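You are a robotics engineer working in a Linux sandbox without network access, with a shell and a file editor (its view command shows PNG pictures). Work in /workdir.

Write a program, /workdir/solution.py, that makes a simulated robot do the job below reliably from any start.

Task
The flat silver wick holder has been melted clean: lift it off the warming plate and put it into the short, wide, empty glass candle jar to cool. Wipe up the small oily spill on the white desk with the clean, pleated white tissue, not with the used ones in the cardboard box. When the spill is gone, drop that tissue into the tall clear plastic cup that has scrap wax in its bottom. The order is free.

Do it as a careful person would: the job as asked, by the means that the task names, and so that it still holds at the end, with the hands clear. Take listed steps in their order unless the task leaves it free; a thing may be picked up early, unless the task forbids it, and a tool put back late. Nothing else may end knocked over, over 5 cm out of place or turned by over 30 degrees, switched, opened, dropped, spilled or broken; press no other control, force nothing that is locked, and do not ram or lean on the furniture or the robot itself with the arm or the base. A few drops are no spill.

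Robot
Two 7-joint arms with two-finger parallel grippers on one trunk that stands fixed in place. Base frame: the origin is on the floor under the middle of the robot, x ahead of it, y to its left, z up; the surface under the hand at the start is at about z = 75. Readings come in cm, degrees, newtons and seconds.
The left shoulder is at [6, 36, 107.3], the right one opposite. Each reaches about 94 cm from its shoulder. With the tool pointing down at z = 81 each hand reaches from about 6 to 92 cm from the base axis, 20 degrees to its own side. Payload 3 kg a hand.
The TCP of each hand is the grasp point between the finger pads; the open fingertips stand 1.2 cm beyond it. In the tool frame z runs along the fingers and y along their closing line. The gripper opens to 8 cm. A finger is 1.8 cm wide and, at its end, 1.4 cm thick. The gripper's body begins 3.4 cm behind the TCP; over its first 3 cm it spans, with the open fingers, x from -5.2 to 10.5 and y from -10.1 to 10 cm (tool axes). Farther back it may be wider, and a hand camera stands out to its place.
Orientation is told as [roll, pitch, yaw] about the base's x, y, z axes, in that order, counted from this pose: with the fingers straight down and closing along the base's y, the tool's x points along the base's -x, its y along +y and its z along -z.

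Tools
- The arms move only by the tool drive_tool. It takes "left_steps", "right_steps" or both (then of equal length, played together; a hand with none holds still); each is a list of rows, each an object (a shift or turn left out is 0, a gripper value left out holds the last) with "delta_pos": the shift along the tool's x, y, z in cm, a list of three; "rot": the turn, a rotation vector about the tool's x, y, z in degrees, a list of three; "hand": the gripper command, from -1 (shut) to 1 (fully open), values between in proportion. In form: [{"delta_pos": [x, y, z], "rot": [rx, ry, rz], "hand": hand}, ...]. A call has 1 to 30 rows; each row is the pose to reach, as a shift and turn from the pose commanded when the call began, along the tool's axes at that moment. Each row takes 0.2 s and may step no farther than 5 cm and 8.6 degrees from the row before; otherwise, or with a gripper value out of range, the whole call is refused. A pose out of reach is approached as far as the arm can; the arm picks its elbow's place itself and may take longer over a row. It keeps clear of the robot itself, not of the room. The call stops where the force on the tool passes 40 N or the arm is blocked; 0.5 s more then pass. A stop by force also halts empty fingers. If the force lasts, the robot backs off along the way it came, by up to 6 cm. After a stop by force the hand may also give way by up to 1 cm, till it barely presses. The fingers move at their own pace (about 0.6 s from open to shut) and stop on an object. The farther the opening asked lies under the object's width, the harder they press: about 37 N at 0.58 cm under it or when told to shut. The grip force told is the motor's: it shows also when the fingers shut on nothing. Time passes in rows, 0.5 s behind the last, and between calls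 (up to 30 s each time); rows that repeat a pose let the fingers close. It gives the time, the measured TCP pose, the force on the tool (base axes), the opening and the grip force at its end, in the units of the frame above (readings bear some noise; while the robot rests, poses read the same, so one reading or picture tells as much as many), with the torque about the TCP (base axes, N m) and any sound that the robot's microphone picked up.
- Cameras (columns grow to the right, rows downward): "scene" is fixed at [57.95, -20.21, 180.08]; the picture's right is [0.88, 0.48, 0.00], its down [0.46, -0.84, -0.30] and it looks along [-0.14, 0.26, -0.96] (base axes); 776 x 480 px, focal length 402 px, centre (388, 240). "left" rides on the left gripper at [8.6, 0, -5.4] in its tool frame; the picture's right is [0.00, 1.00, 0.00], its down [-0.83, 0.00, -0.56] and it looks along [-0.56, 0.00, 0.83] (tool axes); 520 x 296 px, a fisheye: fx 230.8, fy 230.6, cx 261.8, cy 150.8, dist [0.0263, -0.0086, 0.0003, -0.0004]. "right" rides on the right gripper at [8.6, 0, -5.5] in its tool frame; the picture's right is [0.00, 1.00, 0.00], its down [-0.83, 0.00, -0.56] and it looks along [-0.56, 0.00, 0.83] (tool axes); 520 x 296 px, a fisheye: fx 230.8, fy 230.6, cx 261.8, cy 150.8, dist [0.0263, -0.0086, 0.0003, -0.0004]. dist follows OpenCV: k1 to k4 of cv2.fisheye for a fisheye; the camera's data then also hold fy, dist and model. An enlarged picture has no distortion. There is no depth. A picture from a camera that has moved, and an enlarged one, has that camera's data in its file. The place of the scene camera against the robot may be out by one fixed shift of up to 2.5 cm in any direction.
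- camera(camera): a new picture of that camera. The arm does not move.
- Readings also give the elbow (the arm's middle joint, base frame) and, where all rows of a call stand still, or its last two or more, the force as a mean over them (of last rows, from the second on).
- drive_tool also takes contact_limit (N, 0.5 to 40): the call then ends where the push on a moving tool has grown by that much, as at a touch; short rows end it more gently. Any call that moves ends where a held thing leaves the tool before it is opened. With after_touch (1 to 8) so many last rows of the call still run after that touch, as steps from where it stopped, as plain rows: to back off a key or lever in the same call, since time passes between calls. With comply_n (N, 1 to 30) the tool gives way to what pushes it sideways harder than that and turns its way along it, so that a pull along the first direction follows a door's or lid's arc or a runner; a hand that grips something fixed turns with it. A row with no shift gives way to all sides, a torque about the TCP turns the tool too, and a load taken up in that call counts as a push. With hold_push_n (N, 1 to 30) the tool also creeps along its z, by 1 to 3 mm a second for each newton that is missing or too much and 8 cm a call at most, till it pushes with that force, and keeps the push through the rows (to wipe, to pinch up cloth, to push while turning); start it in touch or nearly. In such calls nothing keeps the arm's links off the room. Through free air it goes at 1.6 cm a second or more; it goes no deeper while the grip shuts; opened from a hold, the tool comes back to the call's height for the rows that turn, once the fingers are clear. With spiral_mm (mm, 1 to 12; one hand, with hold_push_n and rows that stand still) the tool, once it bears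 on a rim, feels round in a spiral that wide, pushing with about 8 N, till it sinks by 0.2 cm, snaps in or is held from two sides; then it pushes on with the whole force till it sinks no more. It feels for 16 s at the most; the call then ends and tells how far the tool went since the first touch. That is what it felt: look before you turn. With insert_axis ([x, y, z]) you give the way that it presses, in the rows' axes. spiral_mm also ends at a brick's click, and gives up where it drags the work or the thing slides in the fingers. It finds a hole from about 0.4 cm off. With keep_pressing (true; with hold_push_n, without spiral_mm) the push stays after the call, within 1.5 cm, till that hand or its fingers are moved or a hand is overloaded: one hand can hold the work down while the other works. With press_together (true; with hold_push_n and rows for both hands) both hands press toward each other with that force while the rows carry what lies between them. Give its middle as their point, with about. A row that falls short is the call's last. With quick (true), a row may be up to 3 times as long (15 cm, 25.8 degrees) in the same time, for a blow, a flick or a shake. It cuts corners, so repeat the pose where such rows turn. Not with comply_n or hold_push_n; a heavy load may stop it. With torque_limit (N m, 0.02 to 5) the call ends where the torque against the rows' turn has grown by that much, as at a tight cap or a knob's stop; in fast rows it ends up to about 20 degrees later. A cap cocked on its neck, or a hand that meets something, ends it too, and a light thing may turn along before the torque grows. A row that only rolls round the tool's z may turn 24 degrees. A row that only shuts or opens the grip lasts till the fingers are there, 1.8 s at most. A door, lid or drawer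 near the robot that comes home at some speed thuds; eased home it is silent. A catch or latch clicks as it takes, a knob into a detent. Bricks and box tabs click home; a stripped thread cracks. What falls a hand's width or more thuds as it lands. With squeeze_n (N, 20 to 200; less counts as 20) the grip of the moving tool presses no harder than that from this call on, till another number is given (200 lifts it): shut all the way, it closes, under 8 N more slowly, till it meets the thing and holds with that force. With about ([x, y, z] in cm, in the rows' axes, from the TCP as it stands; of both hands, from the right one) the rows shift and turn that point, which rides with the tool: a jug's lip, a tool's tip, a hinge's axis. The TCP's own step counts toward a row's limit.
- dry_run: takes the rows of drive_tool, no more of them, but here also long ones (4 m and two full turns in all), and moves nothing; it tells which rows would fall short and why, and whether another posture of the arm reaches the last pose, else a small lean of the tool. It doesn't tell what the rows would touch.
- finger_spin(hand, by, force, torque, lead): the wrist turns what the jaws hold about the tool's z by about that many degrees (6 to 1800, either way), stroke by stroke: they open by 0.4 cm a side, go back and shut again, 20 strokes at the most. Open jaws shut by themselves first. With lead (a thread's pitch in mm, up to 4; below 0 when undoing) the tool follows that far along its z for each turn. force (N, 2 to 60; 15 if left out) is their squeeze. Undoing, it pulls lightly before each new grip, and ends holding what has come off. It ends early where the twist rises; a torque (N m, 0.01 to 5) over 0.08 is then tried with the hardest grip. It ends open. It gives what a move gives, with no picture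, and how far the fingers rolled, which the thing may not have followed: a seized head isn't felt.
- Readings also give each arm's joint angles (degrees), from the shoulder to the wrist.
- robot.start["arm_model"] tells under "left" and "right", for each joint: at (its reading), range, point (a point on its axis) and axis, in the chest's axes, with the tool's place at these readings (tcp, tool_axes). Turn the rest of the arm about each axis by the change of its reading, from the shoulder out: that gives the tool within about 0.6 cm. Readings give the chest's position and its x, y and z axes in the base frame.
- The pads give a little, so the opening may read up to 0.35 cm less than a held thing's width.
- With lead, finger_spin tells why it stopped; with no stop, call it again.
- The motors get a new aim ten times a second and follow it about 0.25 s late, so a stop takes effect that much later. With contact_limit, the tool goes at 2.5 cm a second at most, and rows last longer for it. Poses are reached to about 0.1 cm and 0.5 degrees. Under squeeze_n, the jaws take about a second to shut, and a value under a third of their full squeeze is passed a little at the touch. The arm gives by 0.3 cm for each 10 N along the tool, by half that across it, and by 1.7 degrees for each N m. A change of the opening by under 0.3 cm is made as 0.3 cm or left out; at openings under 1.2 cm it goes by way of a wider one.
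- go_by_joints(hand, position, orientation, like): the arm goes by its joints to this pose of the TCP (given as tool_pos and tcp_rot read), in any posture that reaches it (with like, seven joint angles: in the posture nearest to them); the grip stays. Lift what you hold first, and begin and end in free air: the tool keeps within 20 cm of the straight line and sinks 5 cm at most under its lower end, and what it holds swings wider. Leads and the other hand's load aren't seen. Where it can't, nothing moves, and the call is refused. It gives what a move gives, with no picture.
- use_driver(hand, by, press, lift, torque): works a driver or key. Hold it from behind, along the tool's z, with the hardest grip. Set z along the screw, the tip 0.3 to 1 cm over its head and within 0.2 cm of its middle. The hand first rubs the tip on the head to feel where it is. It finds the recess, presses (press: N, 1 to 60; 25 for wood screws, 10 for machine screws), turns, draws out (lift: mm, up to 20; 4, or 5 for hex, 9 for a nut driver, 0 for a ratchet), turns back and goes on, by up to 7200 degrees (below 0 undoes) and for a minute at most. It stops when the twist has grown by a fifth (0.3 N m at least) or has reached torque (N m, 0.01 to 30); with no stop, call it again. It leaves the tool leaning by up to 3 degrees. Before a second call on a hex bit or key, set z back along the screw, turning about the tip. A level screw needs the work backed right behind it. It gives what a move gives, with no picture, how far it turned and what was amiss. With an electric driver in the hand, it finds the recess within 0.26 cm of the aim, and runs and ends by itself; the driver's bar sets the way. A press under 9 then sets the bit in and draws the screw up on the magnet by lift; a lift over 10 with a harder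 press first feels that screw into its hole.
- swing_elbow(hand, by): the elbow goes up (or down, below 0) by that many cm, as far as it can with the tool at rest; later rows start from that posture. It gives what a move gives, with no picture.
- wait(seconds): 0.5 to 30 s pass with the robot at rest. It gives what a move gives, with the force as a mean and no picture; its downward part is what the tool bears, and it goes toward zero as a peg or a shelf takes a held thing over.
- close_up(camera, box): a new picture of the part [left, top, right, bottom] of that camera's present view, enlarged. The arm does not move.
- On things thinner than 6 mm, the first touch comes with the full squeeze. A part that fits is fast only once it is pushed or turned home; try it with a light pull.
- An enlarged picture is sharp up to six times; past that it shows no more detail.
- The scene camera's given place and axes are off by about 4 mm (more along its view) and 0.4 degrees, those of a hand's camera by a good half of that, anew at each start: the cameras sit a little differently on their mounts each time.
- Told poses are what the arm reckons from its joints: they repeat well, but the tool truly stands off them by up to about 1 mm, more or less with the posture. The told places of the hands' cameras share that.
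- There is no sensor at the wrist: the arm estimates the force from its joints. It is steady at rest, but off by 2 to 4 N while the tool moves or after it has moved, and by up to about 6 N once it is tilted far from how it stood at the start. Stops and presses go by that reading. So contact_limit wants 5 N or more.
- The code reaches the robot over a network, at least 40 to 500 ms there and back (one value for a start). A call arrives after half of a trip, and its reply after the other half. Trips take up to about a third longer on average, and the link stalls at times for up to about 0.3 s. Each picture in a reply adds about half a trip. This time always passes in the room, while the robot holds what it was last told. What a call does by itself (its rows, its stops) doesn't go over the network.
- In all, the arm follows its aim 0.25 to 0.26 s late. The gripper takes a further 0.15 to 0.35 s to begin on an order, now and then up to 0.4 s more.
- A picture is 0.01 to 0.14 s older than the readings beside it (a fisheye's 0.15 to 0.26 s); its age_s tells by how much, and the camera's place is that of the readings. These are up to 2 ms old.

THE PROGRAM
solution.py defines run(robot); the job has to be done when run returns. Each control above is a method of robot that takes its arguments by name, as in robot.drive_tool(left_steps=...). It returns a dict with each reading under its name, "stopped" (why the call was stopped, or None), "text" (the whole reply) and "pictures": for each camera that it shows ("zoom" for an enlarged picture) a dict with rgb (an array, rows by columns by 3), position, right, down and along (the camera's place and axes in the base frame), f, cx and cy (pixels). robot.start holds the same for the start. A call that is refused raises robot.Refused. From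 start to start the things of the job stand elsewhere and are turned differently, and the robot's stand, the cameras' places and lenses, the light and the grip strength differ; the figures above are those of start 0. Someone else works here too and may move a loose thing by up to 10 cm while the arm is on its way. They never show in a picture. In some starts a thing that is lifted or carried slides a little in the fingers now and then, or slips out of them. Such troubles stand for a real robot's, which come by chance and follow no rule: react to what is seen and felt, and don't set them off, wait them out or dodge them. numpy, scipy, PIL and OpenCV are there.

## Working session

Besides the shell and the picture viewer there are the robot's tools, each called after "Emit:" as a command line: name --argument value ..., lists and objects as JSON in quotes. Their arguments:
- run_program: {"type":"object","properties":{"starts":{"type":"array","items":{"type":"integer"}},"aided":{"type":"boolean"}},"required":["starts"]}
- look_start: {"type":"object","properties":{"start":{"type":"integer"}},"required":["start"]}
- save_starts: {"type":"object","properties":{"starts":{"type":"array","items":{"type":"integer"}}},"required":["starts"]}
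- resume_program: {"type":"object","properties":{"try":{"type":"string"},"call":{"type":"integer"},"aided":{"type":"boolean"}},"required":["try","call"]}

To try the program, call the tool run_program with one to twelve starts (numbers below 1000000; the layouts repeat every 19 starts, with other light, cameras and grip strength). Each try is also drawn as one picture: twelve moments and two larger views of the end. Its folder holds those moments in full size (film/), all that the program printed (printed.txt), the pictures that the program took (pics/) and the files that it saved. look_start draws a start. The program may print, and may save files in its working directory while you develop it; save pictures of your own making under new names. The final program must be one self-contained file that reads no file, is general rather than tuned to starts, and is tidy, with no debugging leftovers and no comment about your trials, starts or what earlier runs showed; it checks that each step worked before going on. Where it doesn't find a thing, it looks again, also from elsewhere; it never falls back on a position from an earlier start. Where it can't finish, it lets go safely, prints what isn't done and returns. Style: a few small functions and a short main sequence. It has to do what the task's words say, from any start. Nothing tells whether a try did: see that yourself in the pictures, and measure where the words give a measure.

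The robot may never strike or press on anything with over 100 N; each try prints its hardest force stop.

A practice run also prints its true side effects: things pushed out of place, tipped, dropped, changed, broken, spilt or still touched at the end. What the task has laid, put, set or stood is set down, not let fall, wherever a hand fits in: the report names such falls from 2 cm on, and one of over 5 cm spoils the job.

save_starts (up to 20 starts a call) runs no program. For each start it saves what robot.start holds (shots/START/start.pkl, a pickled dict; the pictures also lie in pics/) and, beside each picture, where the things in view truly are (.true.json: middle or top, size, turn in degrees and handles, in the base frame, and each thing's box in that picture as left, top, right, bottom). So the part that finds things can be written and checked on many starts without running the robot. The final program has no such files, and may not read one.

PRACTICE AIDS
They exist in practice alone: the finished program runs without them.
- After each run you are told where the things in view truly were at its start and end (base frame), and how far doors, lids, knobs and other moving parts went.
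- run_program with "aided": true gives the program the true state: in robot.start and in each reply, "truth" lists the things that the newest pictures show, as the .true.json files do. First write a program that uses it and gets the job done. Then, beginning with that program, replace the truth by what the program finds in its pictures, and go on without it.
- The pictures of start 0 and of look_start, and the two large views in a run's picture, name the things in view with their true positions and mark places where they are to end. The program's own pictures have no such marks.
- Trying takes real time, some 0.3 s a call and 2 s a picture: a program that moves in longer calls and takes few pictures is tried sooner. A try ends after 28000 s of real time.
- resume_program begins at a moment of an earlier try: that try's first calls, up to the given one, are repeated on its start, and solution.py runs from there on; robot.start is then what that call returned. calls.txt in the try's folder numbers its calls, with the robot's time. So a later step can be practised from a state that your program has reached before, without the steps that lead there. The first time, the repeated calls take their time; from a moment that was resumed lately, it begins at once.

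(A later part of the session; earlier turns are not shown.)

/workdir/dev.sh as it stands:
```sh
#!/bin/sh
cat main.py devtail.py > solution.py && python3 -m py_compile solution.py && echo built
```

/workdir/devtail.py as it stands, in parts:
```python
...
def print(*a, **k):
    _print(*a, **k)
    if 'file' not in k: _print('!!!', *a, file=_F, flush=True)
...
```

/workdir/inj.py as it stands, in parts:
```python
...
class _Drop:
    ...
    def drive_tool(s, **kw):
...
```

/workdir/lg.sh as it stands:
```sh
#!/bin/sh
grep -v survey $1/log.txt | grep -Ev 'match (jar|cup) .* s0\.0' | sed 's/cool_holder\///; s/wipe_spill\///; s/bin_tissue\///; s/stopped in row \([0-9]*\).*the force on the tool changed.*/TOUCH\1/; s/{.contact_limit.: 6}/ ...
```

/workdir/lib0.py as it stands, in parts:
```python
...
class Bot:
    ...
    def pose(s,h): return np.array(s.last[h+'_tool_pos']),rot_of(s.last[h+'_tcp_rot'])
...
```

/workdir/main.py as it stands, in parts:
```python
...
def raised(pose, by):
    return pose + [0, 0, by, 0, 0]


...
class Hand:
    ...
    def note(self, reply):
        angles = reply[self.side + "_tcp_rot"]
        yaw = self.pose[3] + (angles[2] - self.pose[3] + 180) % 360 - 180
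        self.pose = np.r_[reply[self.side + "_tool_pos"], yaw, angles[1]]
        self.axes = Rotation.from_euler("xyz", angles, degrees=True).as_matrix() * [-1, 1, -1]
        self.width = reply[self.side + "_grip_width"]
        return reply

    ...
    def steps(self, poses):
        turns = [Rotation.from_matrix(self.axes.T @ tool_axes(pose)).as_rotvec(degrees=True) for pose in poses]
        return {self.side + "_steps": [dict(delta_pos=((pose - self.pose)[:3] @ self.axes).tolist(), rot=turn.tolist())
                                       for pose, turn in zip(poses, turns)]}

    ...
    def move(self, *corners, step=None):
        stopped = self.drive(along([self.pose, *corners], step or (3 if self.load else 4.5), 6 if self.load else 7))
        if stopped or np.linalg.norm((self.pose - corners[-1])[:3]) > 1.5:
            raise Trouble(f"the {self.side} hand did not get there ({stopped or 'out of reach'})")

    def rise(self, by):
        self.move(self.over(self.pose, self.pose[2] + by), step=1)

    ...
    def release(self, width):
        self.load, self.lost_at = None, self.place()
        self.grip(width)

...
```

View /workdir/runs/035_start500001/film.png

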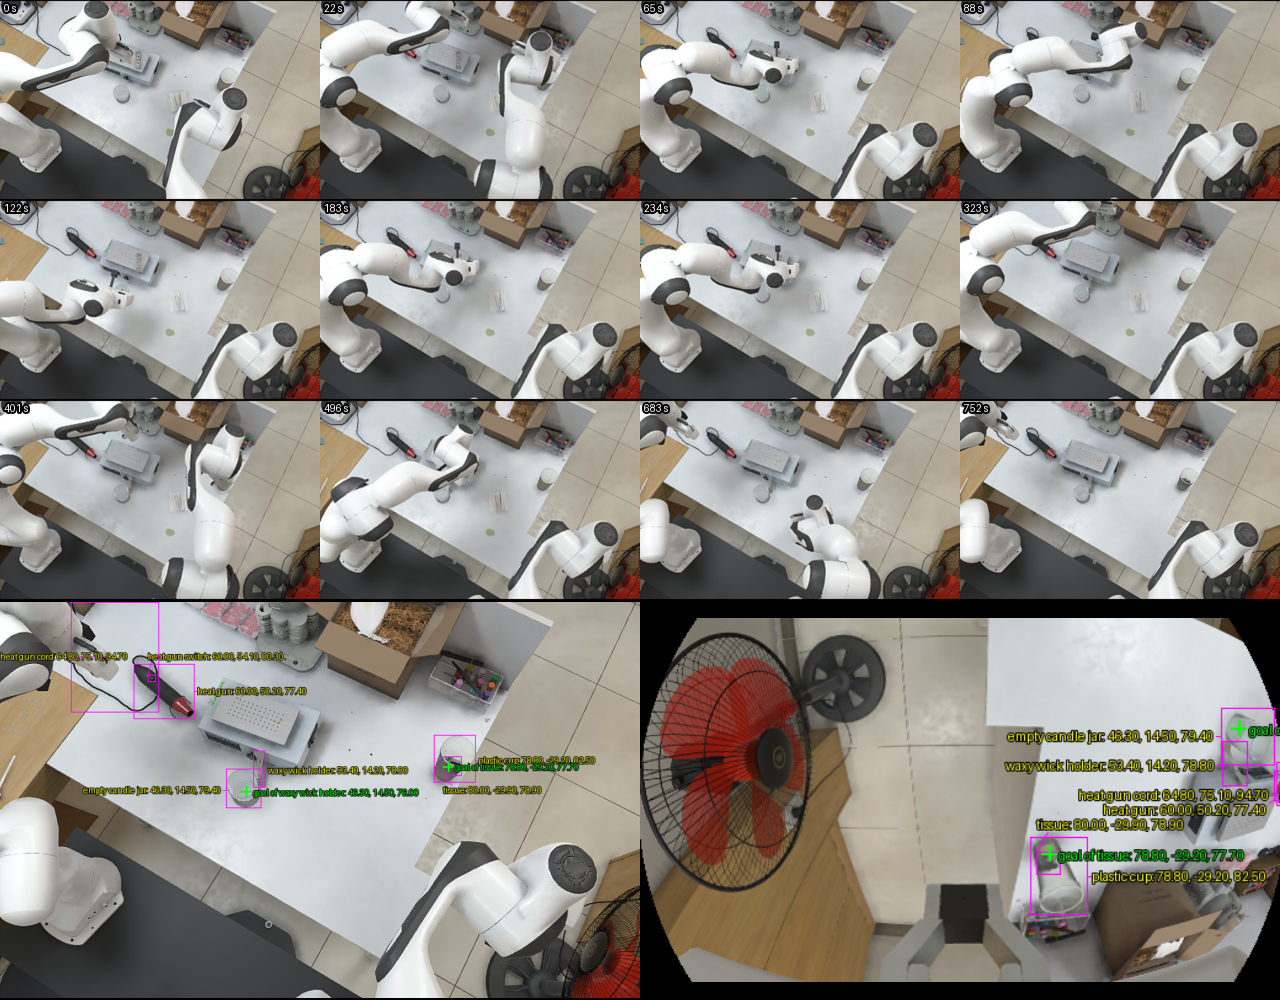

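```bash
cd /workdir && sed -n 28,200p runs/035_start500001/calls.txt | cut -c1-140; cat t28.py
```

```text
28 34.2 s wait
29 34.4 s camera
30 35.7 s drive_tool
31 35.9 s dry_run
32 39.7 s drive_tool
33 40.9 s wait
34 41.0 s camera
35 45.5 s dry_run
36 48.6 s drive_tool
37 49.7 s wait
38 49.8 s camera
39 57.4 s drive_tool
40 58.5 s wait
41 58.6 s camera
42 64.9 s drive_tool
43 67.6 s drive_tool
44 68.4 s drive_tool
45 70.5 s drive_tool
46 71.7 s drive_tool
47 73.3 s wait
48 73.5 s dry_run
49 73.6 s dry_run
50 73.7 s dry_run
51 75.8 s drive_tool
52 76.9 s wait
53 77.0 s camera
54 78.6 s drive_tool
55 78.7 s dry_run
56 82.6 s drive_tool
57 83.7 s wait
58 83.8 s camera
59 88.4 s dry_run
60 91.5 s drive_tool
61 92.6 s wait
62 92.7 s camera
63 100.6 s drive_tool
64 101.7 s wait
65 101.8 s camera
66 107.6 s drive_tool
67 110.3 s drive_tool
68 111.1 s drive_tool
69 113.2 s drive_tool
70 114.7 s drive_tool
71 116.3 s wait
72 116.4 s dry_run
73 116.6 s dry_run
74 116.7 s dry_run
75 118.8 s drive_tool
76 119.9 s wait
77 120.0 s camera
78 121.6 s drive_tool
79 121.7 s dry_run
80 125.6 s drive_tool
81 126.7 s wait
82 126.8 s camera
83 131.3 s dry_run
84 134.4 s drive_tool
85 135.5 s wait
86 135.7 s camera
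87 142.8 s drive_tool
88 143.9 s wait
89 144.0 s camera
90 149.4 s drive_tool
91 152.2 s drive_tool
92 153.0 s drive_tool
93 155.0 s drive_tool
94 156.3 s drive_tool
95 157.9 s wait
96 158.1 s dry_run
97 158.2 s dry_run
98 158.3 s dry_run
99 160.4 s drive_tool
100 161.5 s wait
101 161.6 s camera
102 163.0 s drive_tool
103 163.1 s dry_run
104 165.5 s drive_tool
105 166.7 s wait
106 166.8 s camera
107 171.4 s dry_run
108 174.4 s drive_tool
109 175.6 s wait
110 175.7 s camera
111 183.3 s drive_tool
112 184.5 s wait
113 184.6 s camera
114 190.7 s drive_tool
115 193.5 s drive_tool
116 194.3 s drive_tool
117 196.4 s drive_tool
118 197.7 s drive_tool
119 199.3 s wait
120 199.4 s dry_run
121 199.6 s dry_run
122 199.7 s dry_run
123 202.0 s drive_tool
124 203.1 s wait
125 203.2 s camera
126 204.8 s drive_tool
127 205.0 s dry_run
128 208.8 s drive_tool
129 209.9 s wait
130 210.1 s camera
131 214.9 s dry_run
132 217.9 s drive_tool
133 219.0 s wait
134 219.2 s camera
135 227.0 s drive_tool
136 228.1 s wait
137 228.2 s camera
138 234.4 s drive_tool
139 237.1 s drive_tool
140 237.9 s drive_tool
141 239.9 s drive_tool
142 241.4 s drive_tool
143 241.6 s dry_run
144 245.7 s drive_tool
145 247.3 s wait
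146 247.4 s dry_run
147 247.5 s dry_run
148 247.7 s dry_run
149 249.5 s drive_tool
150 250.7 s wait
151 250.8 s camera
152 252.2 s drive_tool
153 252.3 s dry_run
154 254.3 s drive_tool
155 255.4 s wait
156 255.6 s camera
157 260.4 s dry_run
158 263.0 s drive_tool
159 264.1 s wait
160 264.3 s camera
161 269.0 s dry_run
162 274.6 s drive_tool
163 275.7 s wait
164 275.8 s camera
165 280.7 s dry_run
166 280.8 s dry_run
167 286.2 s drive_tool
168 288.1 s drive_tool
169 289.2 s wait
170 289.3 s camera
171 291.6 s drive_tool
172 292.7 s wait
173 292.9 s camera
174 294.4 s drive_tool
175 295.5 s wait
176 295.6 s camera
177 297.1 s drive_tool
178 298.2 s wait
179 298.4 s camera
180 300.4 s drive_tool
181 301.6 s wait
182 301.7 s camera
183 303.0 s drive_tool
184 304.1 s wait
185 304.3 s camera
186 306.7 s drive_tool
187 307.9 s wait
188 308.0 s camera
189 309.7 s drive_tool
190 310.8 s wait
191 311.0 s camera
192 320.2 s dry_run
193 323.4 s drive_tool
194 325.7 s drive_tool
195 326.8 s wait
196 327.0 s camera
197 327.9 s drive_tool
198 328.1 s dry_run
199 332.1 s drive_tool
200 333.2 s wait
import glob,re,collections
S=collections.defaultdict(list)
for f in sorted(glob.glob('runs/*/log.txt')):
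    L=[l for l in open(f) if re.match(r'\d+ \d+s',l)]; run,st=re.match(r'runs/(\d+)_start(\d+)',f).groups()
    for i,l in enumerate(L):
        if 'squeeze_n' in l and ' left ' in l:
            w,F=re.search(r' w ([\d.]+) ([\d.]+)',l).groups(); z=re.search(r'\[[-\d.]+, [-\d.]+, ([\d.]+)\]',l).group(1); res='ok'
            for k,m in enumerate(L[i+1:i+8]):
                if ' left ' not in m: break
                if 'FORCED' in m: res='(f)'; break
                if 'held thing left' in m: res=f"SLIP{k}r"+re.search(r'row (\d+)',m).group(1); break
            S[int(st)].append(f"{run}:{w}/{float(F):.0f}/{z[1:]}:{res}")
for s in sorted(S): print(s,' '.join(S[s]))
```

```bash
cd /workdir && python3 t28.py | cut -c1-260; ./dev.sh
```

```text
0 025:1.65/22/7.74:(f) 025:1.65/22/6.52:ok
1 025:1.75/25/7.74:(f)
3 017:1.57/24/7.73:(f) 017:1.48/21/6.52:ok 022:1.57/24/7.74:(f) 023:1.6/24/7.73:(f) 024:1.62/24/7.72:(f) 024:1.6/24/6.55:ok
4 025:1.75/26/7.69:(f)
5 025:1.65/20/7.72:(f) 025:1.51/22/6.53:ok
6 025:1.7/23/7.7:(f)
7 017:1.7/22/7.79:(f) 022:1.73/22/7.77:(f) 022:1.54/25/6.57:ok
8 025:1.7/25/7.63:(f) 025:1.7/25/7.62:ok
9 017:1.76/24/7.73:(f) 022:1.78/24/7.73:(f) 023:1.75/24/7.77:(f) 024:1.76/23/7.72:(f) 024:1.57/25/6.57:ok
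11 017:1.61/23/7.72:(f) 021:1.65/24/7.74:SLIP0r4 021:1.65/24/7.7:ok
12 016:1.65/23/7.76:ok 017:1.65/23/7.76:(f) 017:1.65/23/6.54:SLIP0r4 017:1.68/22/6.54:ok 021:1.65/22/7.75:ok
14 016:1.69/26/7.73:ok
16 017:1.64/24/7.74:(f) 022:1.62/24/7.77:(f) 022:1.46/24/6.53:SLIP2r5 022:1.48/24/6.53:ok
38 012:1.83/27/7.83:ok 014:1.87/28/7.85:ok 014:1.83/28/7.82:ok 014:1.52/30/7.82:ok 014:1.48/30/7.8:ok 014:1.33/28/7.8:ok 014:1.25/26/7.92:ok 014:1.21/27/7.91:ok 014:1.4/18/7.96:ok 014:1.6/21/7.87:ok 014:1.48/20/7.82:ok 014:0.0/28/7.95:ok 014:1.36/21/7.81:ok
39 013:1.89/27/7.81:ok 015:1.63/27/7.71:ok
40 013:1.86/30/7.82:ok 022:1.71/23/7.69:(f) 022:1.74/22/7.69:ok
41 013:1.94/25/7.91:ok 022:1.73/22/7.68:(f) 023:1.73/22/7.69:(f) 024:1.72/23/7.7:SLIP0r4 024:1.71/22/7.68:SLIP0r4 024:1.72/23/7.74:(f) 024:1.51/23/6.49:ok
42 013:1.9/29/7.79:SLIP1r6 013:1.93/29/7.9:SLIP0r4 013:1.9/30/7.89:ok 015:1.65/21/7.76:ok 016:1.65/21/7.72:SLIP0r4 018:1.65/21/7.7:ok
43 013:1.91/30/7.87:ok 015:1.61/23/7.76:ok
44 015:1.74/27/7.72:ok 016:1.74/27/7.7:ok
1003 021:1.68/19/7.69:SLIP1r4 021:1.69/20/7.71:ok
1008 021:1.63/23/7.67:SLIP0r4 021:1.64/22/7.67:ok
1013 021:1.73/22/7.67:ok
1019 021:1.7/22/7.73:SLIP0r4 021:1.72/23/7.72:ok
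1026 021:1.67/25/7.78:ok
1030 021:1.67/23/7.76:ok
2014 029:1.71/23/7.73:ok
2015 029:1.62/25/7.75:ok
2016 029:1.67/26/7.72:ok
2017 029:1.67/22/7.72:ok
2018 029:1.7/22/7.74:ok
2019 029:1.71/22/7.71:ok
2020 029:1.69/23/7.7:ok
2021 029:1.73/22/7.7:ok
2022 029:1.76/25/7.72:ok
2023 029:1.71/22/7.68:ok
2027 031:1.68/22/7.71:ok
built
```

Emit:
run_program --starts '[500001,2048]' --aided true

```text
start 500001: the program ran to its end; ended at 245 s after 146 calls; force stops 0; side effects: none; picture: runs/036_start500001/film.png
truly, at the start (base frame, cm): waxy wick holder middle [64.9, 15.2, 86.6], turned -149.0 degrees; empty candle jar middle [46.3, 14.5, 79.4], turned -81.0 degrees; tissue middle [58.9, -12.7, 75.5], its own corners [[51.7, -11.7, 75.0], [57.5, -19.8, 75.2], [66.1, -13.8, 75.4], [60.1, -5.5, 75.0]], 85% lying open; plastic cup middle [78.8, -29.2, 82.5], turned 150.0 degrees; warming plate dial middle [55.2, 17.5, 79.5], turned to 0.0 degrees (shut 0.0, open 210.0); warming plate middle [64.1, 20.1, 80.6], turned -82.0 degrees; warming plate switch middle [66.8, 5.6, 80.6], turned to -0.0 degrees (shut 0.0, open 24.0)
truly, at the end (base frame, cm): waxy wick holder middle [46.5, 14.3, 80.3], turned -45.0 degrees; empty candle jar middle [46.2, 14.7, 79.4], turned -81.0 degrees; tissue middle [79.8, -29.2, 78.6], its own corners [[79.1, -27.0, 77.4], [78.1, -30.6, 77.4], [79.6, -32.2, 81.2], [80.8, -27.0, 79.2]], 15% lying open; plastic cup middle [78.8, -29.2, 82.5], turned 150.0 degrees; heat gun switch middle [60.8, 54.1, 80.3], turned to -0.0 degrees (shut 0.0, open 24.0); heat gun cord middle [64.8, 75.1, 94.7]; heat gun middle [60.0, 50.2, 77.4], turned -103.0 degrees
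truly, parts that move: warming plate dial turns from 0 (shut) to 210 (open) degrees: 0 at the start, 0 to 0 on the way, 0 at the end; warming plate switch turns from 0 (shut) to 24 (open) degrees: -0 at the start, -0 to -0 on the way, -0 at the end; front box flap turns from 0 (shut) to 200 (open) degrees: 181.1 at the start, 181.1 to 181.1 on the way, 181.1 at the end; heat gun switch turns from 0 (shut) to 24 (open) degrees: -0 at the start, -0 to -0 on the way, -0 at the end; left box flap turns from 0 (shut) to 200 (open) degrees: 158.1 at the start, 158.1 to 158.1 on the way, 158.1 at the end; right box flap turns from 0 (shut) to 200 (open) degrees: 136.1 at the start, 136.1 to 136.1 on the way, 136.1 at the end; tare key slides from 0 (shut) to 2 (open) mm: -0 at the start, -0 to -0 on the way, -0 at the end

start 2048: the program ran to its end; ended at 301 s after 163 calls; force stops 0; side effects: none; picture: runs/036_start2048/film.png
truly, at the start (base frame, cm): waxy wick holder middle [62.3, 17.9, 86.6], turned 71.0 degrees; empty candle jar middle [41.6, 24.4, 79.4], turned -45.0 degrees; tissue middle [58.9, -12.7, 75.5], its own corners [[51.7, -11.7, 75.0], [57.5, -19.8, 75.2], [66.1, -13.8, 75.4], [60.1, -5.5, 75.0]], 85% lying open; plastic cup middle [78.1, -20.8, 82.5], turned 107.0 degrees; warming plate dial middle [55.2, 17.5, 79.5], turned to 0.0 degrees (shut 0.0, open 210.0); warming plate middle [64.1, 20.1, 80.6], turned -82.0 degrees; warming plate switch middle [66.8, 5.5, 80.6], turned to -0.0 degrees (shut 0.0, open 24.0); front box flap middle [87.1, 3.1, 97.4], turned to 181.1 degrees (shut 0.0, open 200.0)
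truly, at the end (base frame, cm): waxy wick holder middle [42.0, 24.3, 80.3], turned 122.0 degrees; empty candle jar middle [41.6, 24.8, 79.4], turned -45.0 degrees; tissue middle [77.1, -21.8, 78.8], its own corners [[75.7, -19.2, 79.1], [75.6, -22.3, 80.9], [79.6, -23.4, 80.5], [77.7, -20.2, 77.4]], 13% lying open; plastic cup middle [78.1, -20.8, 82.5], turned 107.0 degrees; heat gun switch middle [60.8, 54.0, 80.3], turned to -0.0 degrees (shut 0.0, open 24.0); heat gun cord middle [64.9, 75.1, 94.7]; heat gun middle [60.0, 50.2, 77.4], turned -103.0 degrees
truly, parts that move: warming plate dial turns from 0 (shut) to 210 (open) degrees: 0 at the start, 0 to 0 on the way, 0 at the end; warming plate switch turns from 0 (shut) to 24 (open) degrees: -0 at the start, -0 to -0 on the way, -0 at the end; front box flap turns from 0 (shut) to 200 (open) degrees: 181.1 at the start, 181.1 to 181.1 on the way, 181.1 at the end; heat gun switch turns from 0 (shut) to 24 (open) degrees: -0 at the start, -0 to -0 on the way, -0 at the end; tare key slides from 0 (shut) to 2 (open) mm: -0 at the start, -0 to -0 on the way, -0 at the end; left box flap turns from 0 (shut) to 200 (open) degrees: 158.1 at the start, 158.1 to 158.1 on the way, 158.1 at the end; right box flap turns from 0 (shut) to 200 (open) degrees: 136.1 at the start, 136.1 to 136.1 on the way, 136.1 at the end
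Looking again: the wick holder is no longer where it was
```

```bash
cd /workdir && cat > t40.py <<'E'
import cv2,numpy as np,sys
d=sys.argv[1]; ids=sys.argv[2].split(',')
import glob
ims=[]
for i in ids:
    f=glob.glob(f'{d}/pics/{int(i):03d}_*.png')[0]; im=cv2.imread(f); cv2.putText(im,i,(5,20),0,.7,(0,0,255),2); ims.append(im)
while len(ims)%3: ims.append(ims[0]*0)
cv2.imwrite('viz/m.png',np.vstack([np.hstack(ims[k:k+3]) for k in range(0,len(ims),3)]))
E
python3 t40.py runs/035_start500001 41,50,71,80,100,109,128,137,156,164,180,185; W=190 ./lg.sh runs/036_start500001 | grep -v dry: | sed -n 1,45p
```

```text
 match plate (64.0,20.6) a99 s0.60 err 0.5
 match box (87.2,3.0) a3 s0.69 err 0.1
 match cup (79.0,-28.8) a0 s0.63 err 0.5
 match jar (46.8,14.5) a0 s0.52 err 0.5
 find_tissue tissue (59.5,-12.2) a37 s0.54 z75.0 err 0.8
 find_spill (42.5,-17.5) a0 s0.15 z75.0 
26 32s achieve/holder_in_jar/seek/look/travel/travel right 9 [44.89, -47.85, 115.09] [0 0 0] w 8.0 0.1 F [ 1 0 -1] q 134 -3 72 -13 
27 34s achieve/holder_in_jar/seek/look/travel left 8 [50.75, 13.4, 96.42] [ 0 34 -15] w 8.0 0.1 F [ 0 -1 0] q 107 3 87 9 
29 picture 8 achieve/holder_in_jar/seek/look
 match jar (46.5,14.7) a0 s0.54 err 0.3
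 match jar (46.2,14.6) a0 s0.53 err 0.1
30 37s achieve/place_holder/pick_holder left 1 [50.76, 13.44, 96.43] [ 0 34 -15] w 4.99 0.0 F [ 0 -1 0] q 107 3 86 9 
32 40s achieve/place_holder/pick_holder/seek/look/travel left 9 [65.11, 16.53, 101.83] [ 0 34 -75] w 4.99 0.1 F [-1 -1 -1] q 83 -28 91 -41 
34 picture 9 achieve/place_holder/pick_holder/seek/look
 match jar (46.0,14.6) a0 s0.36 err 0.3
 find_holder holder (65.1,15.2) a30 s0.30 z86.2 err 0.2
36 48s achieve/place_holder/pick_holder/close_in/travel left 12 [63.63, 14.39, 95.73] [ 0 38 -150] w 4.99 0.1 F [0 0 3] q 122 -64 36 -74 
38 picture 10 achieve/place_holder/pick_holder/close_in
 find_holder holder (65.1,15.1) a30 s0.41 z86.2 err 0.2
 match jar (57.9,11.6) a0 s0.11 err 11.9
 match cup (78.0,-26.8) a0 s0.12 err 2.6
39 57s achieve/place_holder/pick_holder/close_in left 12 CL [63.72, 14.35, 90.22] [ 0 38 -150] w 4.99 0.0 F [0 1 2] q 121 -71 35 -66 
41 picture 11 achieve/place_holder/pick_holder/close_in
 find_holder holder (65.1,15.1) a30 s0.45 z86.2 err 0.2
 match jar (57.6,11.0) a0 s0.13 err 11.9
42 64s achieve/place_holder/pick_holder left 4 CL [63.74, 14.25, 88.65] [ 0 38 -150] w 4.99 0.0 F [-1 0 3] q 120 -73 34 -64 
43 67s achieve/place_holder/pick_holder left 15 CL [63.72, 14.21, 87.7] [ 0 38 -150] w 4.99 0.1 F [-1 2 3] q 120 -74 34 -63 TOUCH10
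44 68s achieve/place_holder/pick_holder left 1 [63.68, 14.26, 87.7] [ 0 38 -150] w 4.99 0.1 F [0 1 2] q 120 -75 33 -62 
45 70s achieve/place_holder/pick_holder left 1 {'squeeze_n': 25} [63.68, 14.26, 87.7] [ 0 38 -150] w 1.67 23.5 F [0 1 2] q 120 -75 33 -62 
 moved waxy wick holder [65.0, 15.1, 86.6] -> [65.0, 15.1, 90.6] -147.0 0
46 71s achieve/place_holder/pick_holder left 4 [63.7, 14.29, 91.71] [ 0 38 -150] w 1.67 24.1 F [-2 1 1] q 121 -69 35 -69 
 moved waxy wick holder [65.0, 15.1, 90.7] -> [49.7, 13.7, 97.5] -60.0 56
48 77s achieve/place_holder/close_in/travel left 24 [49.56, 14.0, 99.04] [ 0 -19 -62] w 1.55 20.0 F [0 1 2] q 146 28 29 -58 
 moved waxy wick holder [49.7, 13.7, 97.5] -> [47.3, 13.4, 93.4] -43.0 66
49 78s achieve/place_holder/close_in/travel left 6 [46.83, 13.92, 94.72] [ 0 -30 -45] w 1.52 18.3 F [-1 1 2] q 153 66 6 -73 
51 picture 12 achieve/place_holder/close_in
 match jar (46.5,14.5) a0 s0.33 err 0.2
 match jar (46.5,14.4) a0 s0.28 err 0.2
 match cup (79.0,-29.1) a0 s0.19 err 0.2
 moved waxy wick holder [47.3, 13.5, 93.4] -> [47.5, 13.3, 87.4] -43.0 66
52 83s achieve/place_holder/close_in left 13 CL [47.13, 13.79, 88.7] [ 0 -30 -45] w 1.49 18.2 F [-1 1 2] q 144 103 2 -111 
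54 picture 13 achieve/place_holder/close_in
 match jar (46.5,14.6) a0 s0.29 err 0.3
 match jar (50.5,21.2) a0 s0.26 err 7.9
 moved waxy wick holder [47.5, 13.3, 87.4] -> [46.4, 14.4, 82.4] -43.0 66
```

View /workdir/viz/m.png

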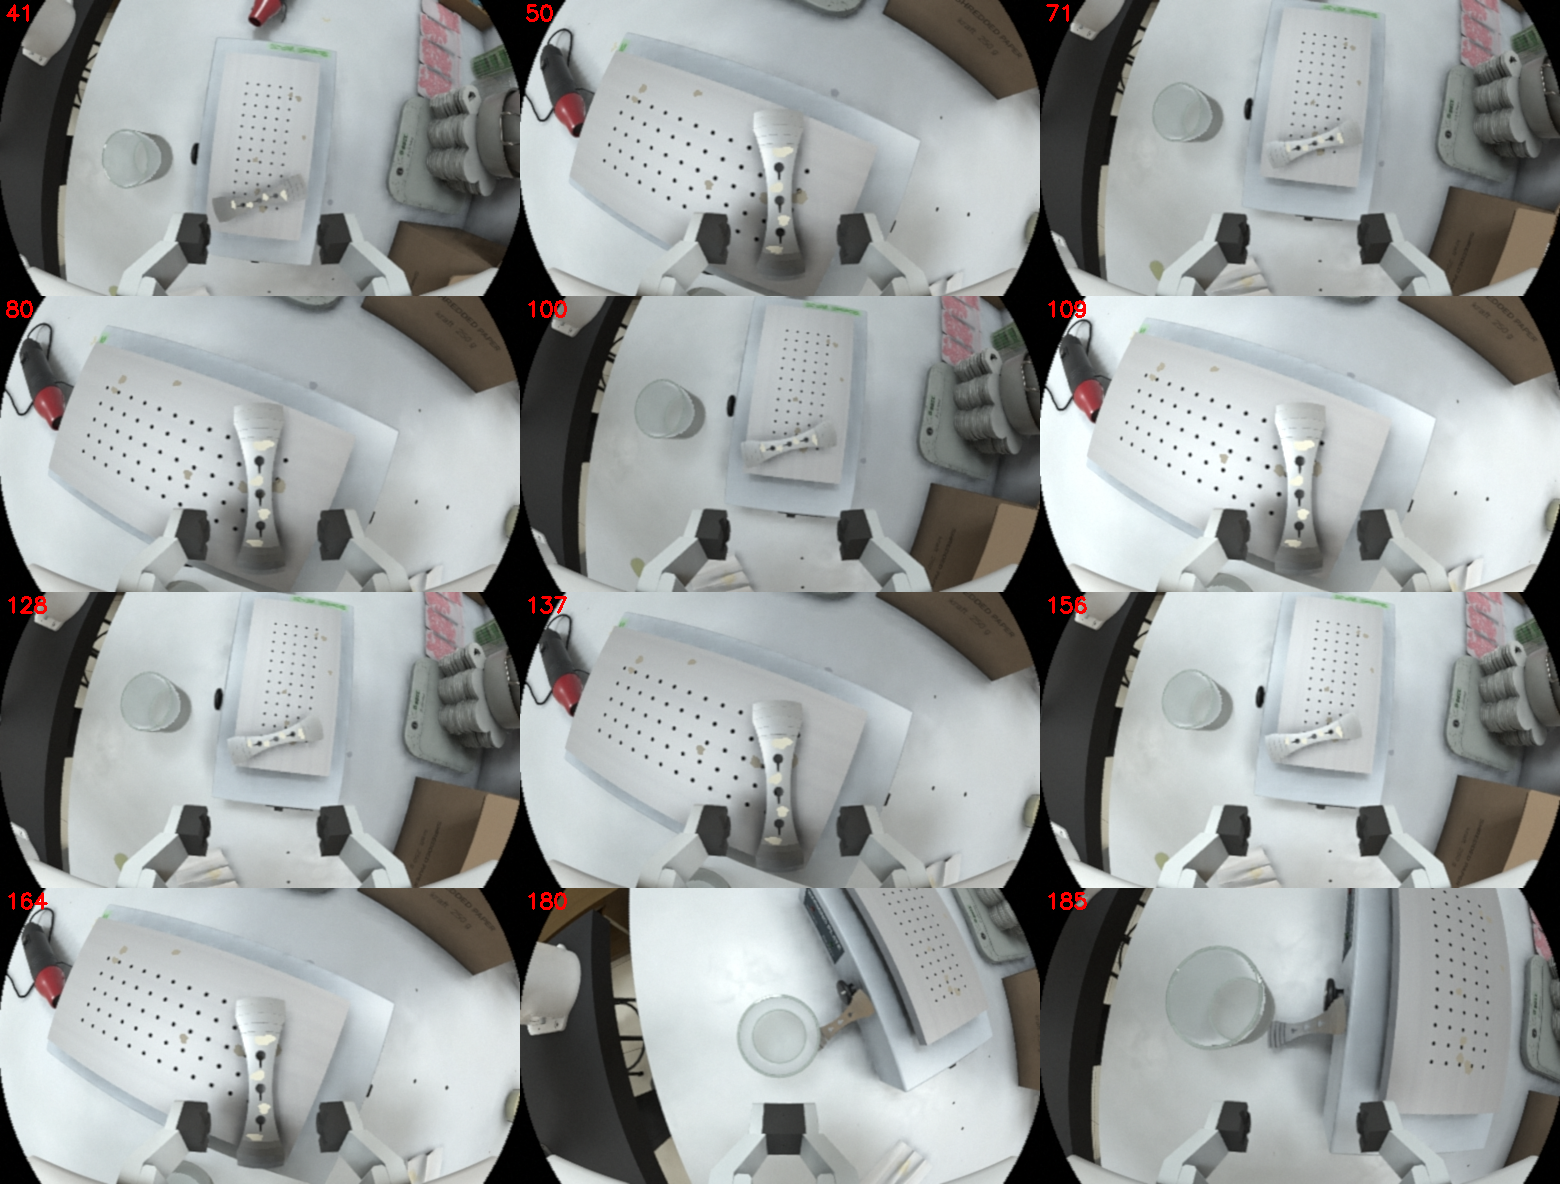

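```bash
cd /workdir && cat > e_slip.py <<'E'

def _run(robot):
    h = Hand(robot, "left", 1, (-225, 60))
    print('start', h.pose, h.width, robot.start['left_grasp_force'])
    for k in range(14):
        rep = h.note(robot.drive_tool(**h.steps([raised(h.pose, 0.4)])))
        t = _T.get('waxy wick holder')
        print(k, np.round(h.pose,2), h.width, rep['left_grasp_force'], rep['stopped'], t and (t['centre'], t.get('yaw'), t.get('tilt')))
        if k in (0, 3, 8): robot.camera(camera='left')
E
cat main.py devtail.py e_slip.py > solution.py
```

```text
(no output)
```

Emit:
resume_program --try "035_start500001" --call 45 --aided true

```text
start 500001: the program ran to its end; ended at 83 s after 17 calls; force stops 0; side effects: none; picture: runs/037_start500001/film.png
truly, at the start (base frame, cm): waxy wick holder middle [64.9, 15.2, 86.6], turned -149.0 degrees; empty candle jar middle [46.3, 14.5, 79.4], turned -81.0 degrees; tissue middle [58.9, -12.7, 75.5], its own corners [[51.7, -11.7, 75.0], [57.5, -19.8, 75.2], [66.1, -13.8, 75.4], [60.1, -5.5, 75.0]], 85% lying open; plastic cup middle [78.8, -29.2, 82.5], turned 150.0 degrees; warming plate dial middle [55.2, 17.5, 79.5], turned to 0.0 degrees (shut 0.0, open 210.0); warming plate middle [64.1, 20.1, 80.6], turned -82.0 degrees; warming plate switch middle [66.8, 5.6, 80.6], turned to -0.0 degrees (shut 0.0, open 24.0)
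truly, at the end (base frame, cm): waxy wick holder middle [64.1, 14.6, 86.6], turned -149.0 degrees; empty candle jar middle [46.3, 14.5, 79.4], turned -81.0 degrees; tissue middle [58.9, -12.7, 75.5], its own corners [[51.7, -11.7, 75.0], [57.5, -19.8, 75.2], [66.1, -13.8, 75.4], [60.1, -5.5, 75.0]], 85% lying open; plastic cup middle [78.8, -29.2, 82.5], turned 150.0 degrees; warming plate middle [64.1, 20.1, 80.6], turned -82.0 degrees; warming plate switch middle [66.8, 5.6, 80.6], turned to -0.0 degrees (shut 0.0, open 24.0); warming plate dial middle [55.2, 17.5, 79.5], turned to 0.0 degrees (shut 0.0, open 210.0); front box flap middle [87.1, 3.1, 97.4], turned to 181.1 degrees (shut 0.0, open 200.0); tare key middle [86.8, 22.9, 76.8], slid to -0.0 (shut 0.0, open 0.2); used tissue middle [92.8, 2.9, 95.9], its own corners [[90.9, 3.3, 98.5], [91.5, 1.3, 97.9], [96.2, -0.5, 94.3], [92.9, 7.5, 95.4]], 90% lying open; pressed bale of shredded paper middle [95.7, 8.8, 90.4], turned -88.0 degrees; left box flap middle [99.4, 19.0, 98.8], turned to 158.1 degrees (shut 0.0, open 200.0); soft wad of shredded paper middle [96.3, -2.1, 89.8]; used tissue middle [100.3, 7.9, 95.1], its own corners [[95.4, 9.9, 95.0], [94.8, 3.0, 93.8], [108.0, 5.8, 95.0], [105.1, 14.8, 95.2]], 100% lying open; flower plaque middle [97.5, 30.9, 85.9], turned -89.0 degrees; flower plaque middle [97.3, 31.1, 85.4], turned -88.0 degrees
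truly, parts that move: warming plate dial turns from 0 (shut) to 210 (open) degrees: 0 at the start, 0 to 0 on the way, 0 at the end; warming plate switch turns from 0 (shut) to 24 (open) degrees: -0 at the start, -0 to -0 on the way, -0 at the end; front box flap turns from 0 (shut) to 200 (open) degrees: 181.1 at the start, 181.1 to 181.1 on the way, 181.1 at the end; heat gun switch turns from 0 (shut) to 24 (open) degrees: -0 at the start, -0 to -0 on the way, -0 at the end; left box flap turns from 0 (shut) to 200 (open) degrees: 158.1 at the start, 158.1 to 158.1 on the way, 158.1 at the end; right box flap turns from 0 (shut) to 200 (open) degrees: 136.1 at the start, 136.1 to 136.1 on the way, 136.1 at the end; tare key slides from 0 (shut) to 2 (open) mm: -0 at the start, -0 to -0 on the way, -0 at the end
start [  63.62   14.28   87.73 -149.9    38.1 ] 1.67 23.4
0 [  63.62   14.31   88.15 -150.3    38.1 ] 1.8 0.5 None ([64.9, 15.1, 86.9], -149.0, 4)
1 [  63.63   14.31   88.56 -150.2    38.1 ] 1.67 23.7 None ([64.9, 15.1, 87.3], -148.0, 4)
2 [  63.63   14.31   88.91 -150.3    38.1 ] 1.67 22.9 None ([64.9, 15.1, 87.7], -149.0, 4)
3 [  63.63   14.3    89.28 -149.9    38.1 ] 1.67 23.0 None ([64.9, 15.1, 88.1], -149.0, 4)
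4 [  63.64   14.3    89.77 -150.2    38.1 ] 1.64 21.7 None ([64.8, 15.0, 88.6], -149.0, 3)
5 [  63.65   14.3    90.12 -150.3    38.1 ] 1.64 22.2 None ([64.8, 15.0, 88.9], -149.0, 3)
6 [  63.63   14.33   90.53 -149.9    38.1 ] 1.77 0.1 None ([64.3, 14.8, 87.7], -149.0, 13)
7 [  63.62   14.32   90.63 -149.9    38.1 ] 0.0 5.4 stopped in row 1 (left hand): the held thing left the tool; the commanded pose is now the measured one ([64.1, 14.6, 86.6], -149.0, 0)
8 [  63.61   14.31   91.02 -149.9    38.1 ] 0.0 5.6 None ([64.1, 14.6, 86.6], -149.0, 0)
9 [  63.65   14.29   91.45 -149.8    38.1 ] 0.0 5.7 None ([64.1, 14.6, 86.6], -149.0, 0)
10 [  63.66   14.3    91.81 -149.8    38.1 ] 0.0 6.1 None ([64.1, 14.6, 86.6], -149.0, 0)
11 [  63.63   14.3    92.23 -149.7    38.1 ] 0.0 5.5 None ([64.1, 14.6, 86.6], -149.0, 0)
12 [  63.64   14.31   92.58 -149.9    38.1 ] 0.0 6.1 None ([64.1, 14.6, 86.6], -149.0, 0)
13 [  63.67   14.36   93.06 -149.7    38.1 ] 0.0 5.6 None ([64.1, 14.6, 86.6], -149.0, 0)
```

```bash
cd /workdir; for s in 2048 2044 2050; do ls runs/035_start$s/pics | grep png | tail -5 | tr '\n' ' '; echo; tail -32 runs/035_start$s/calls.txt | tr '\n' ';'; echo; done; cat inj.sh
cat > t41.py <<'E'
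import cv2,numpy as np,sys,glob
rows=[]
for d in sys.argv[1:]:
    F=sorted(glob.glob(f'{d}/pics/*.png'))[-4:]
    ims=[cv2.imread(f)[:,60:460].copy() for f in F]
    cv2.putText(ims[0],d[-12:],(5,20),0,.6,(0,0,255),2)
    rows.append(np.hstack(ims))
cv2.imwrite('viz/m.png',np.vstack(rows))
E
python3 t41.py runs/035_start2048 runs/035_start2044 runs/035_start2050 runs/030_start2029
```

```text
144_right.png 149_right.png 152_right.png 155_right.png 173_right.png 
114 214.8 s dry_run;115 219.0 s drive_tool;116 220.3 s wait;117 220.6 s camera;118 221.2 s dry_run;119 226.0 s drive_tool;120 227.3 s wait;121 227.6 s camera;122 231.6 s drive_tool;123 232.9 s wait;124 233.2 s camera;125 236.4 s drive_tool;126 237.7 s wait;127 238.0 s camera;128 239.8 s drive_tool;129 241.0 s drive_tool;130 242.2 s drive_tool;131 243.6 s drive_tool;132 245.2 s drive_tool;133 246.6 s drive_tool;134 249.0 s drive_tool;135 250.6 s drive_tool;136 250.9 s dry_run;137 251.2 s dry_run;138 251.5 s dry_run;139 251.8 s dry_run;140 252.1 s dry_run;141 255.6 s drive_tool;142 256.9 s wait;143 257.1 s camera;144 258.4 s drive_tool;145 261.7 s drive_tool;
146_right.png 168_right.png 171_right.png 174_right.png 194_right.png 
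134 209.7 s dry_run;135 209.8 s dry_run;136 209.9 s dry_run;137 214.6 s drive_tool;138 215.7 s wait;139 215.8 s camera;140 219.3 s drive_tool;141 220.4 s wait;142 220.5 s camera;143 223.4 s drive_tool;144 224.5 s wait;145 224.6 s camera;146 226.0 s drive_tool;147 227.2 s drive_tool;148 228.2 s drive_tool;149 229.4 s drive_tool;150 230.8 s drive_tool;151 232.0 s drive_tool;152 234.4 s drive_tool;153 236.2 s drive_tool;154 236.3 s dry_run;155 236.4 s dry_run;156 236.6 s dry_run;157 236.7 s dry_run;158 236.8 s dry_run;159 236.9 s dry_run;160 237.0 s dry_run;161 241.0 s drive_tool;162 242.1 s wait;163 242.2 s camera;164 243.2 s drive_tool;165 248.0 s drive_tool;
146_right.png 151_right.png 154_right.png 157_right.png 175_right.png 
114 239.3 s dry_run;115 243.3 s drive_tool;116 244.8 s wait;117 245.2 s camera;118 246.0 s dry_run;119 251.0 s drive_tool;120 252.4 s wait;121 252.9 s camera;122 257.2 s drive_tool;123 258.7 s wait;124 259.1 s camera;125 262.6 s drive_tool;126 264.1 s wait;127 264.6 s camera;128 266.5 s drive_tool;129 268.0 s drive_tool;130 269.4 s drive_tool;131 270.9 s drive_tool;132 272.7 s drive_tool;133 274.3 s drive_tool;134 276.9 s drive_tool;135 278.8 s drive_tool;136 279.3 s dry_run;137 279.8 s dry_run;138 280.3 s dry_run;139 280.8 s dry_run;140 281.4 s dry_run;141 284.9 s drive_tool;142 286.5 s wait;143 287.0 s camera;144 288.4 s drive_tool;145 291.9 s drive_tool;
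#!/bin/sh
# usage: inj.sh "python list expr using r" salt
(cat main.py devtail.py; echo "PLAN = lambda r: $1"; echo "SALT = '$2'"; echo "$3"; cat inj.py) > solution.py && python3 -m py_compile solution.py && echo built
```

View /workdir/viz/m.png

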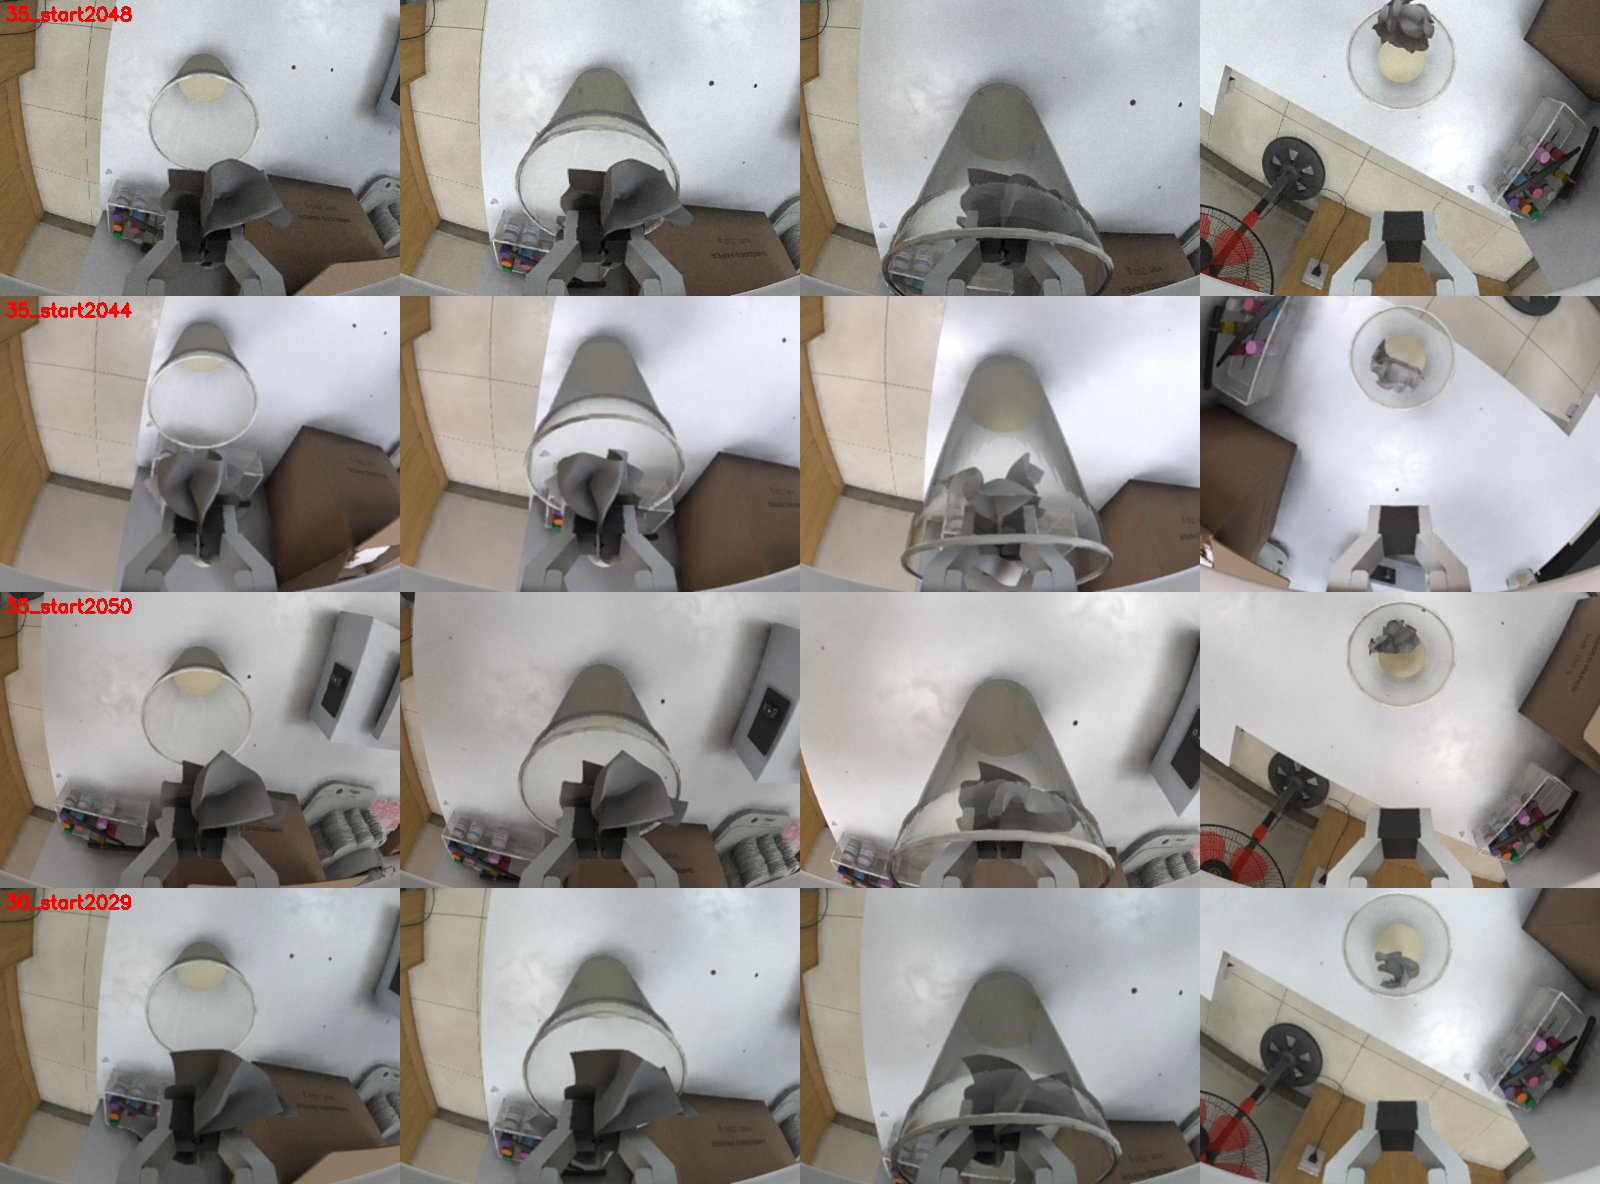

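```bash
cd /workdir && grep -n "camera\|dry" runs/030_start2029/calls.txt | tail -14 | tr '\n' ';'; cat > e_rel.py <<'E'

def _st(h, tag, pic=True):
    rep = h.robot.camera(camera='right') if pic else None
    t, c = _T.get('tissue'), _T.get('plastic cup')
    cc = np.array(c['centre']); 
    cor = t.get('corners') or t.get('own_corners') or []
    print(tag, 'z', round(h.pose[2],1), 'w', h.width, 'mid r%.1f z%.1f' % (np.hypot(*(np.array(t['centre'])-cc)[:2]), t['centre'][2]),
          ' '.join('r%.1f/%.1f' % (np.hypot(*(np.array(p)-cc)[:2]), p[2]) for p in cor), 'cup', c['centre'])

def _run(robot):
    h = Hand(robot, "right", -1, (-60, 180)); pose = h.pose
    _st(h, 'in'); print(_T['tissue'].keys(), pose)
    for height, width in ((1.1, 1.8), (2, 3.6), (4, 7)):
        h.move(raised(pose, height), step=0.5); _st(h, 'up', False)
        h.release(width); h.robot.wait(seconds=1); _st(h, 'open')
    h.rise(8); _st(h, 'out')
E
cat main.py devtail.py e_rel.py > solution.py
```

```text
129:129 247.9 s dry_run;132:132 254.2 s camera;133:133 254.7 s dry_run;136:136 260.4 s camera;137:137 261.0 s dry_run;140:140 267.3 s camera;143:143 272.9 s camera;146:146 277.6 s camera;155:155 294.8 s dry_run;156:156 295.2 s dry_run;157:157 295.5 s dry_run;158:158 295.9 s dry_run;159:159 296.2 s dry_run;162:162 301.1 s camera;
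```

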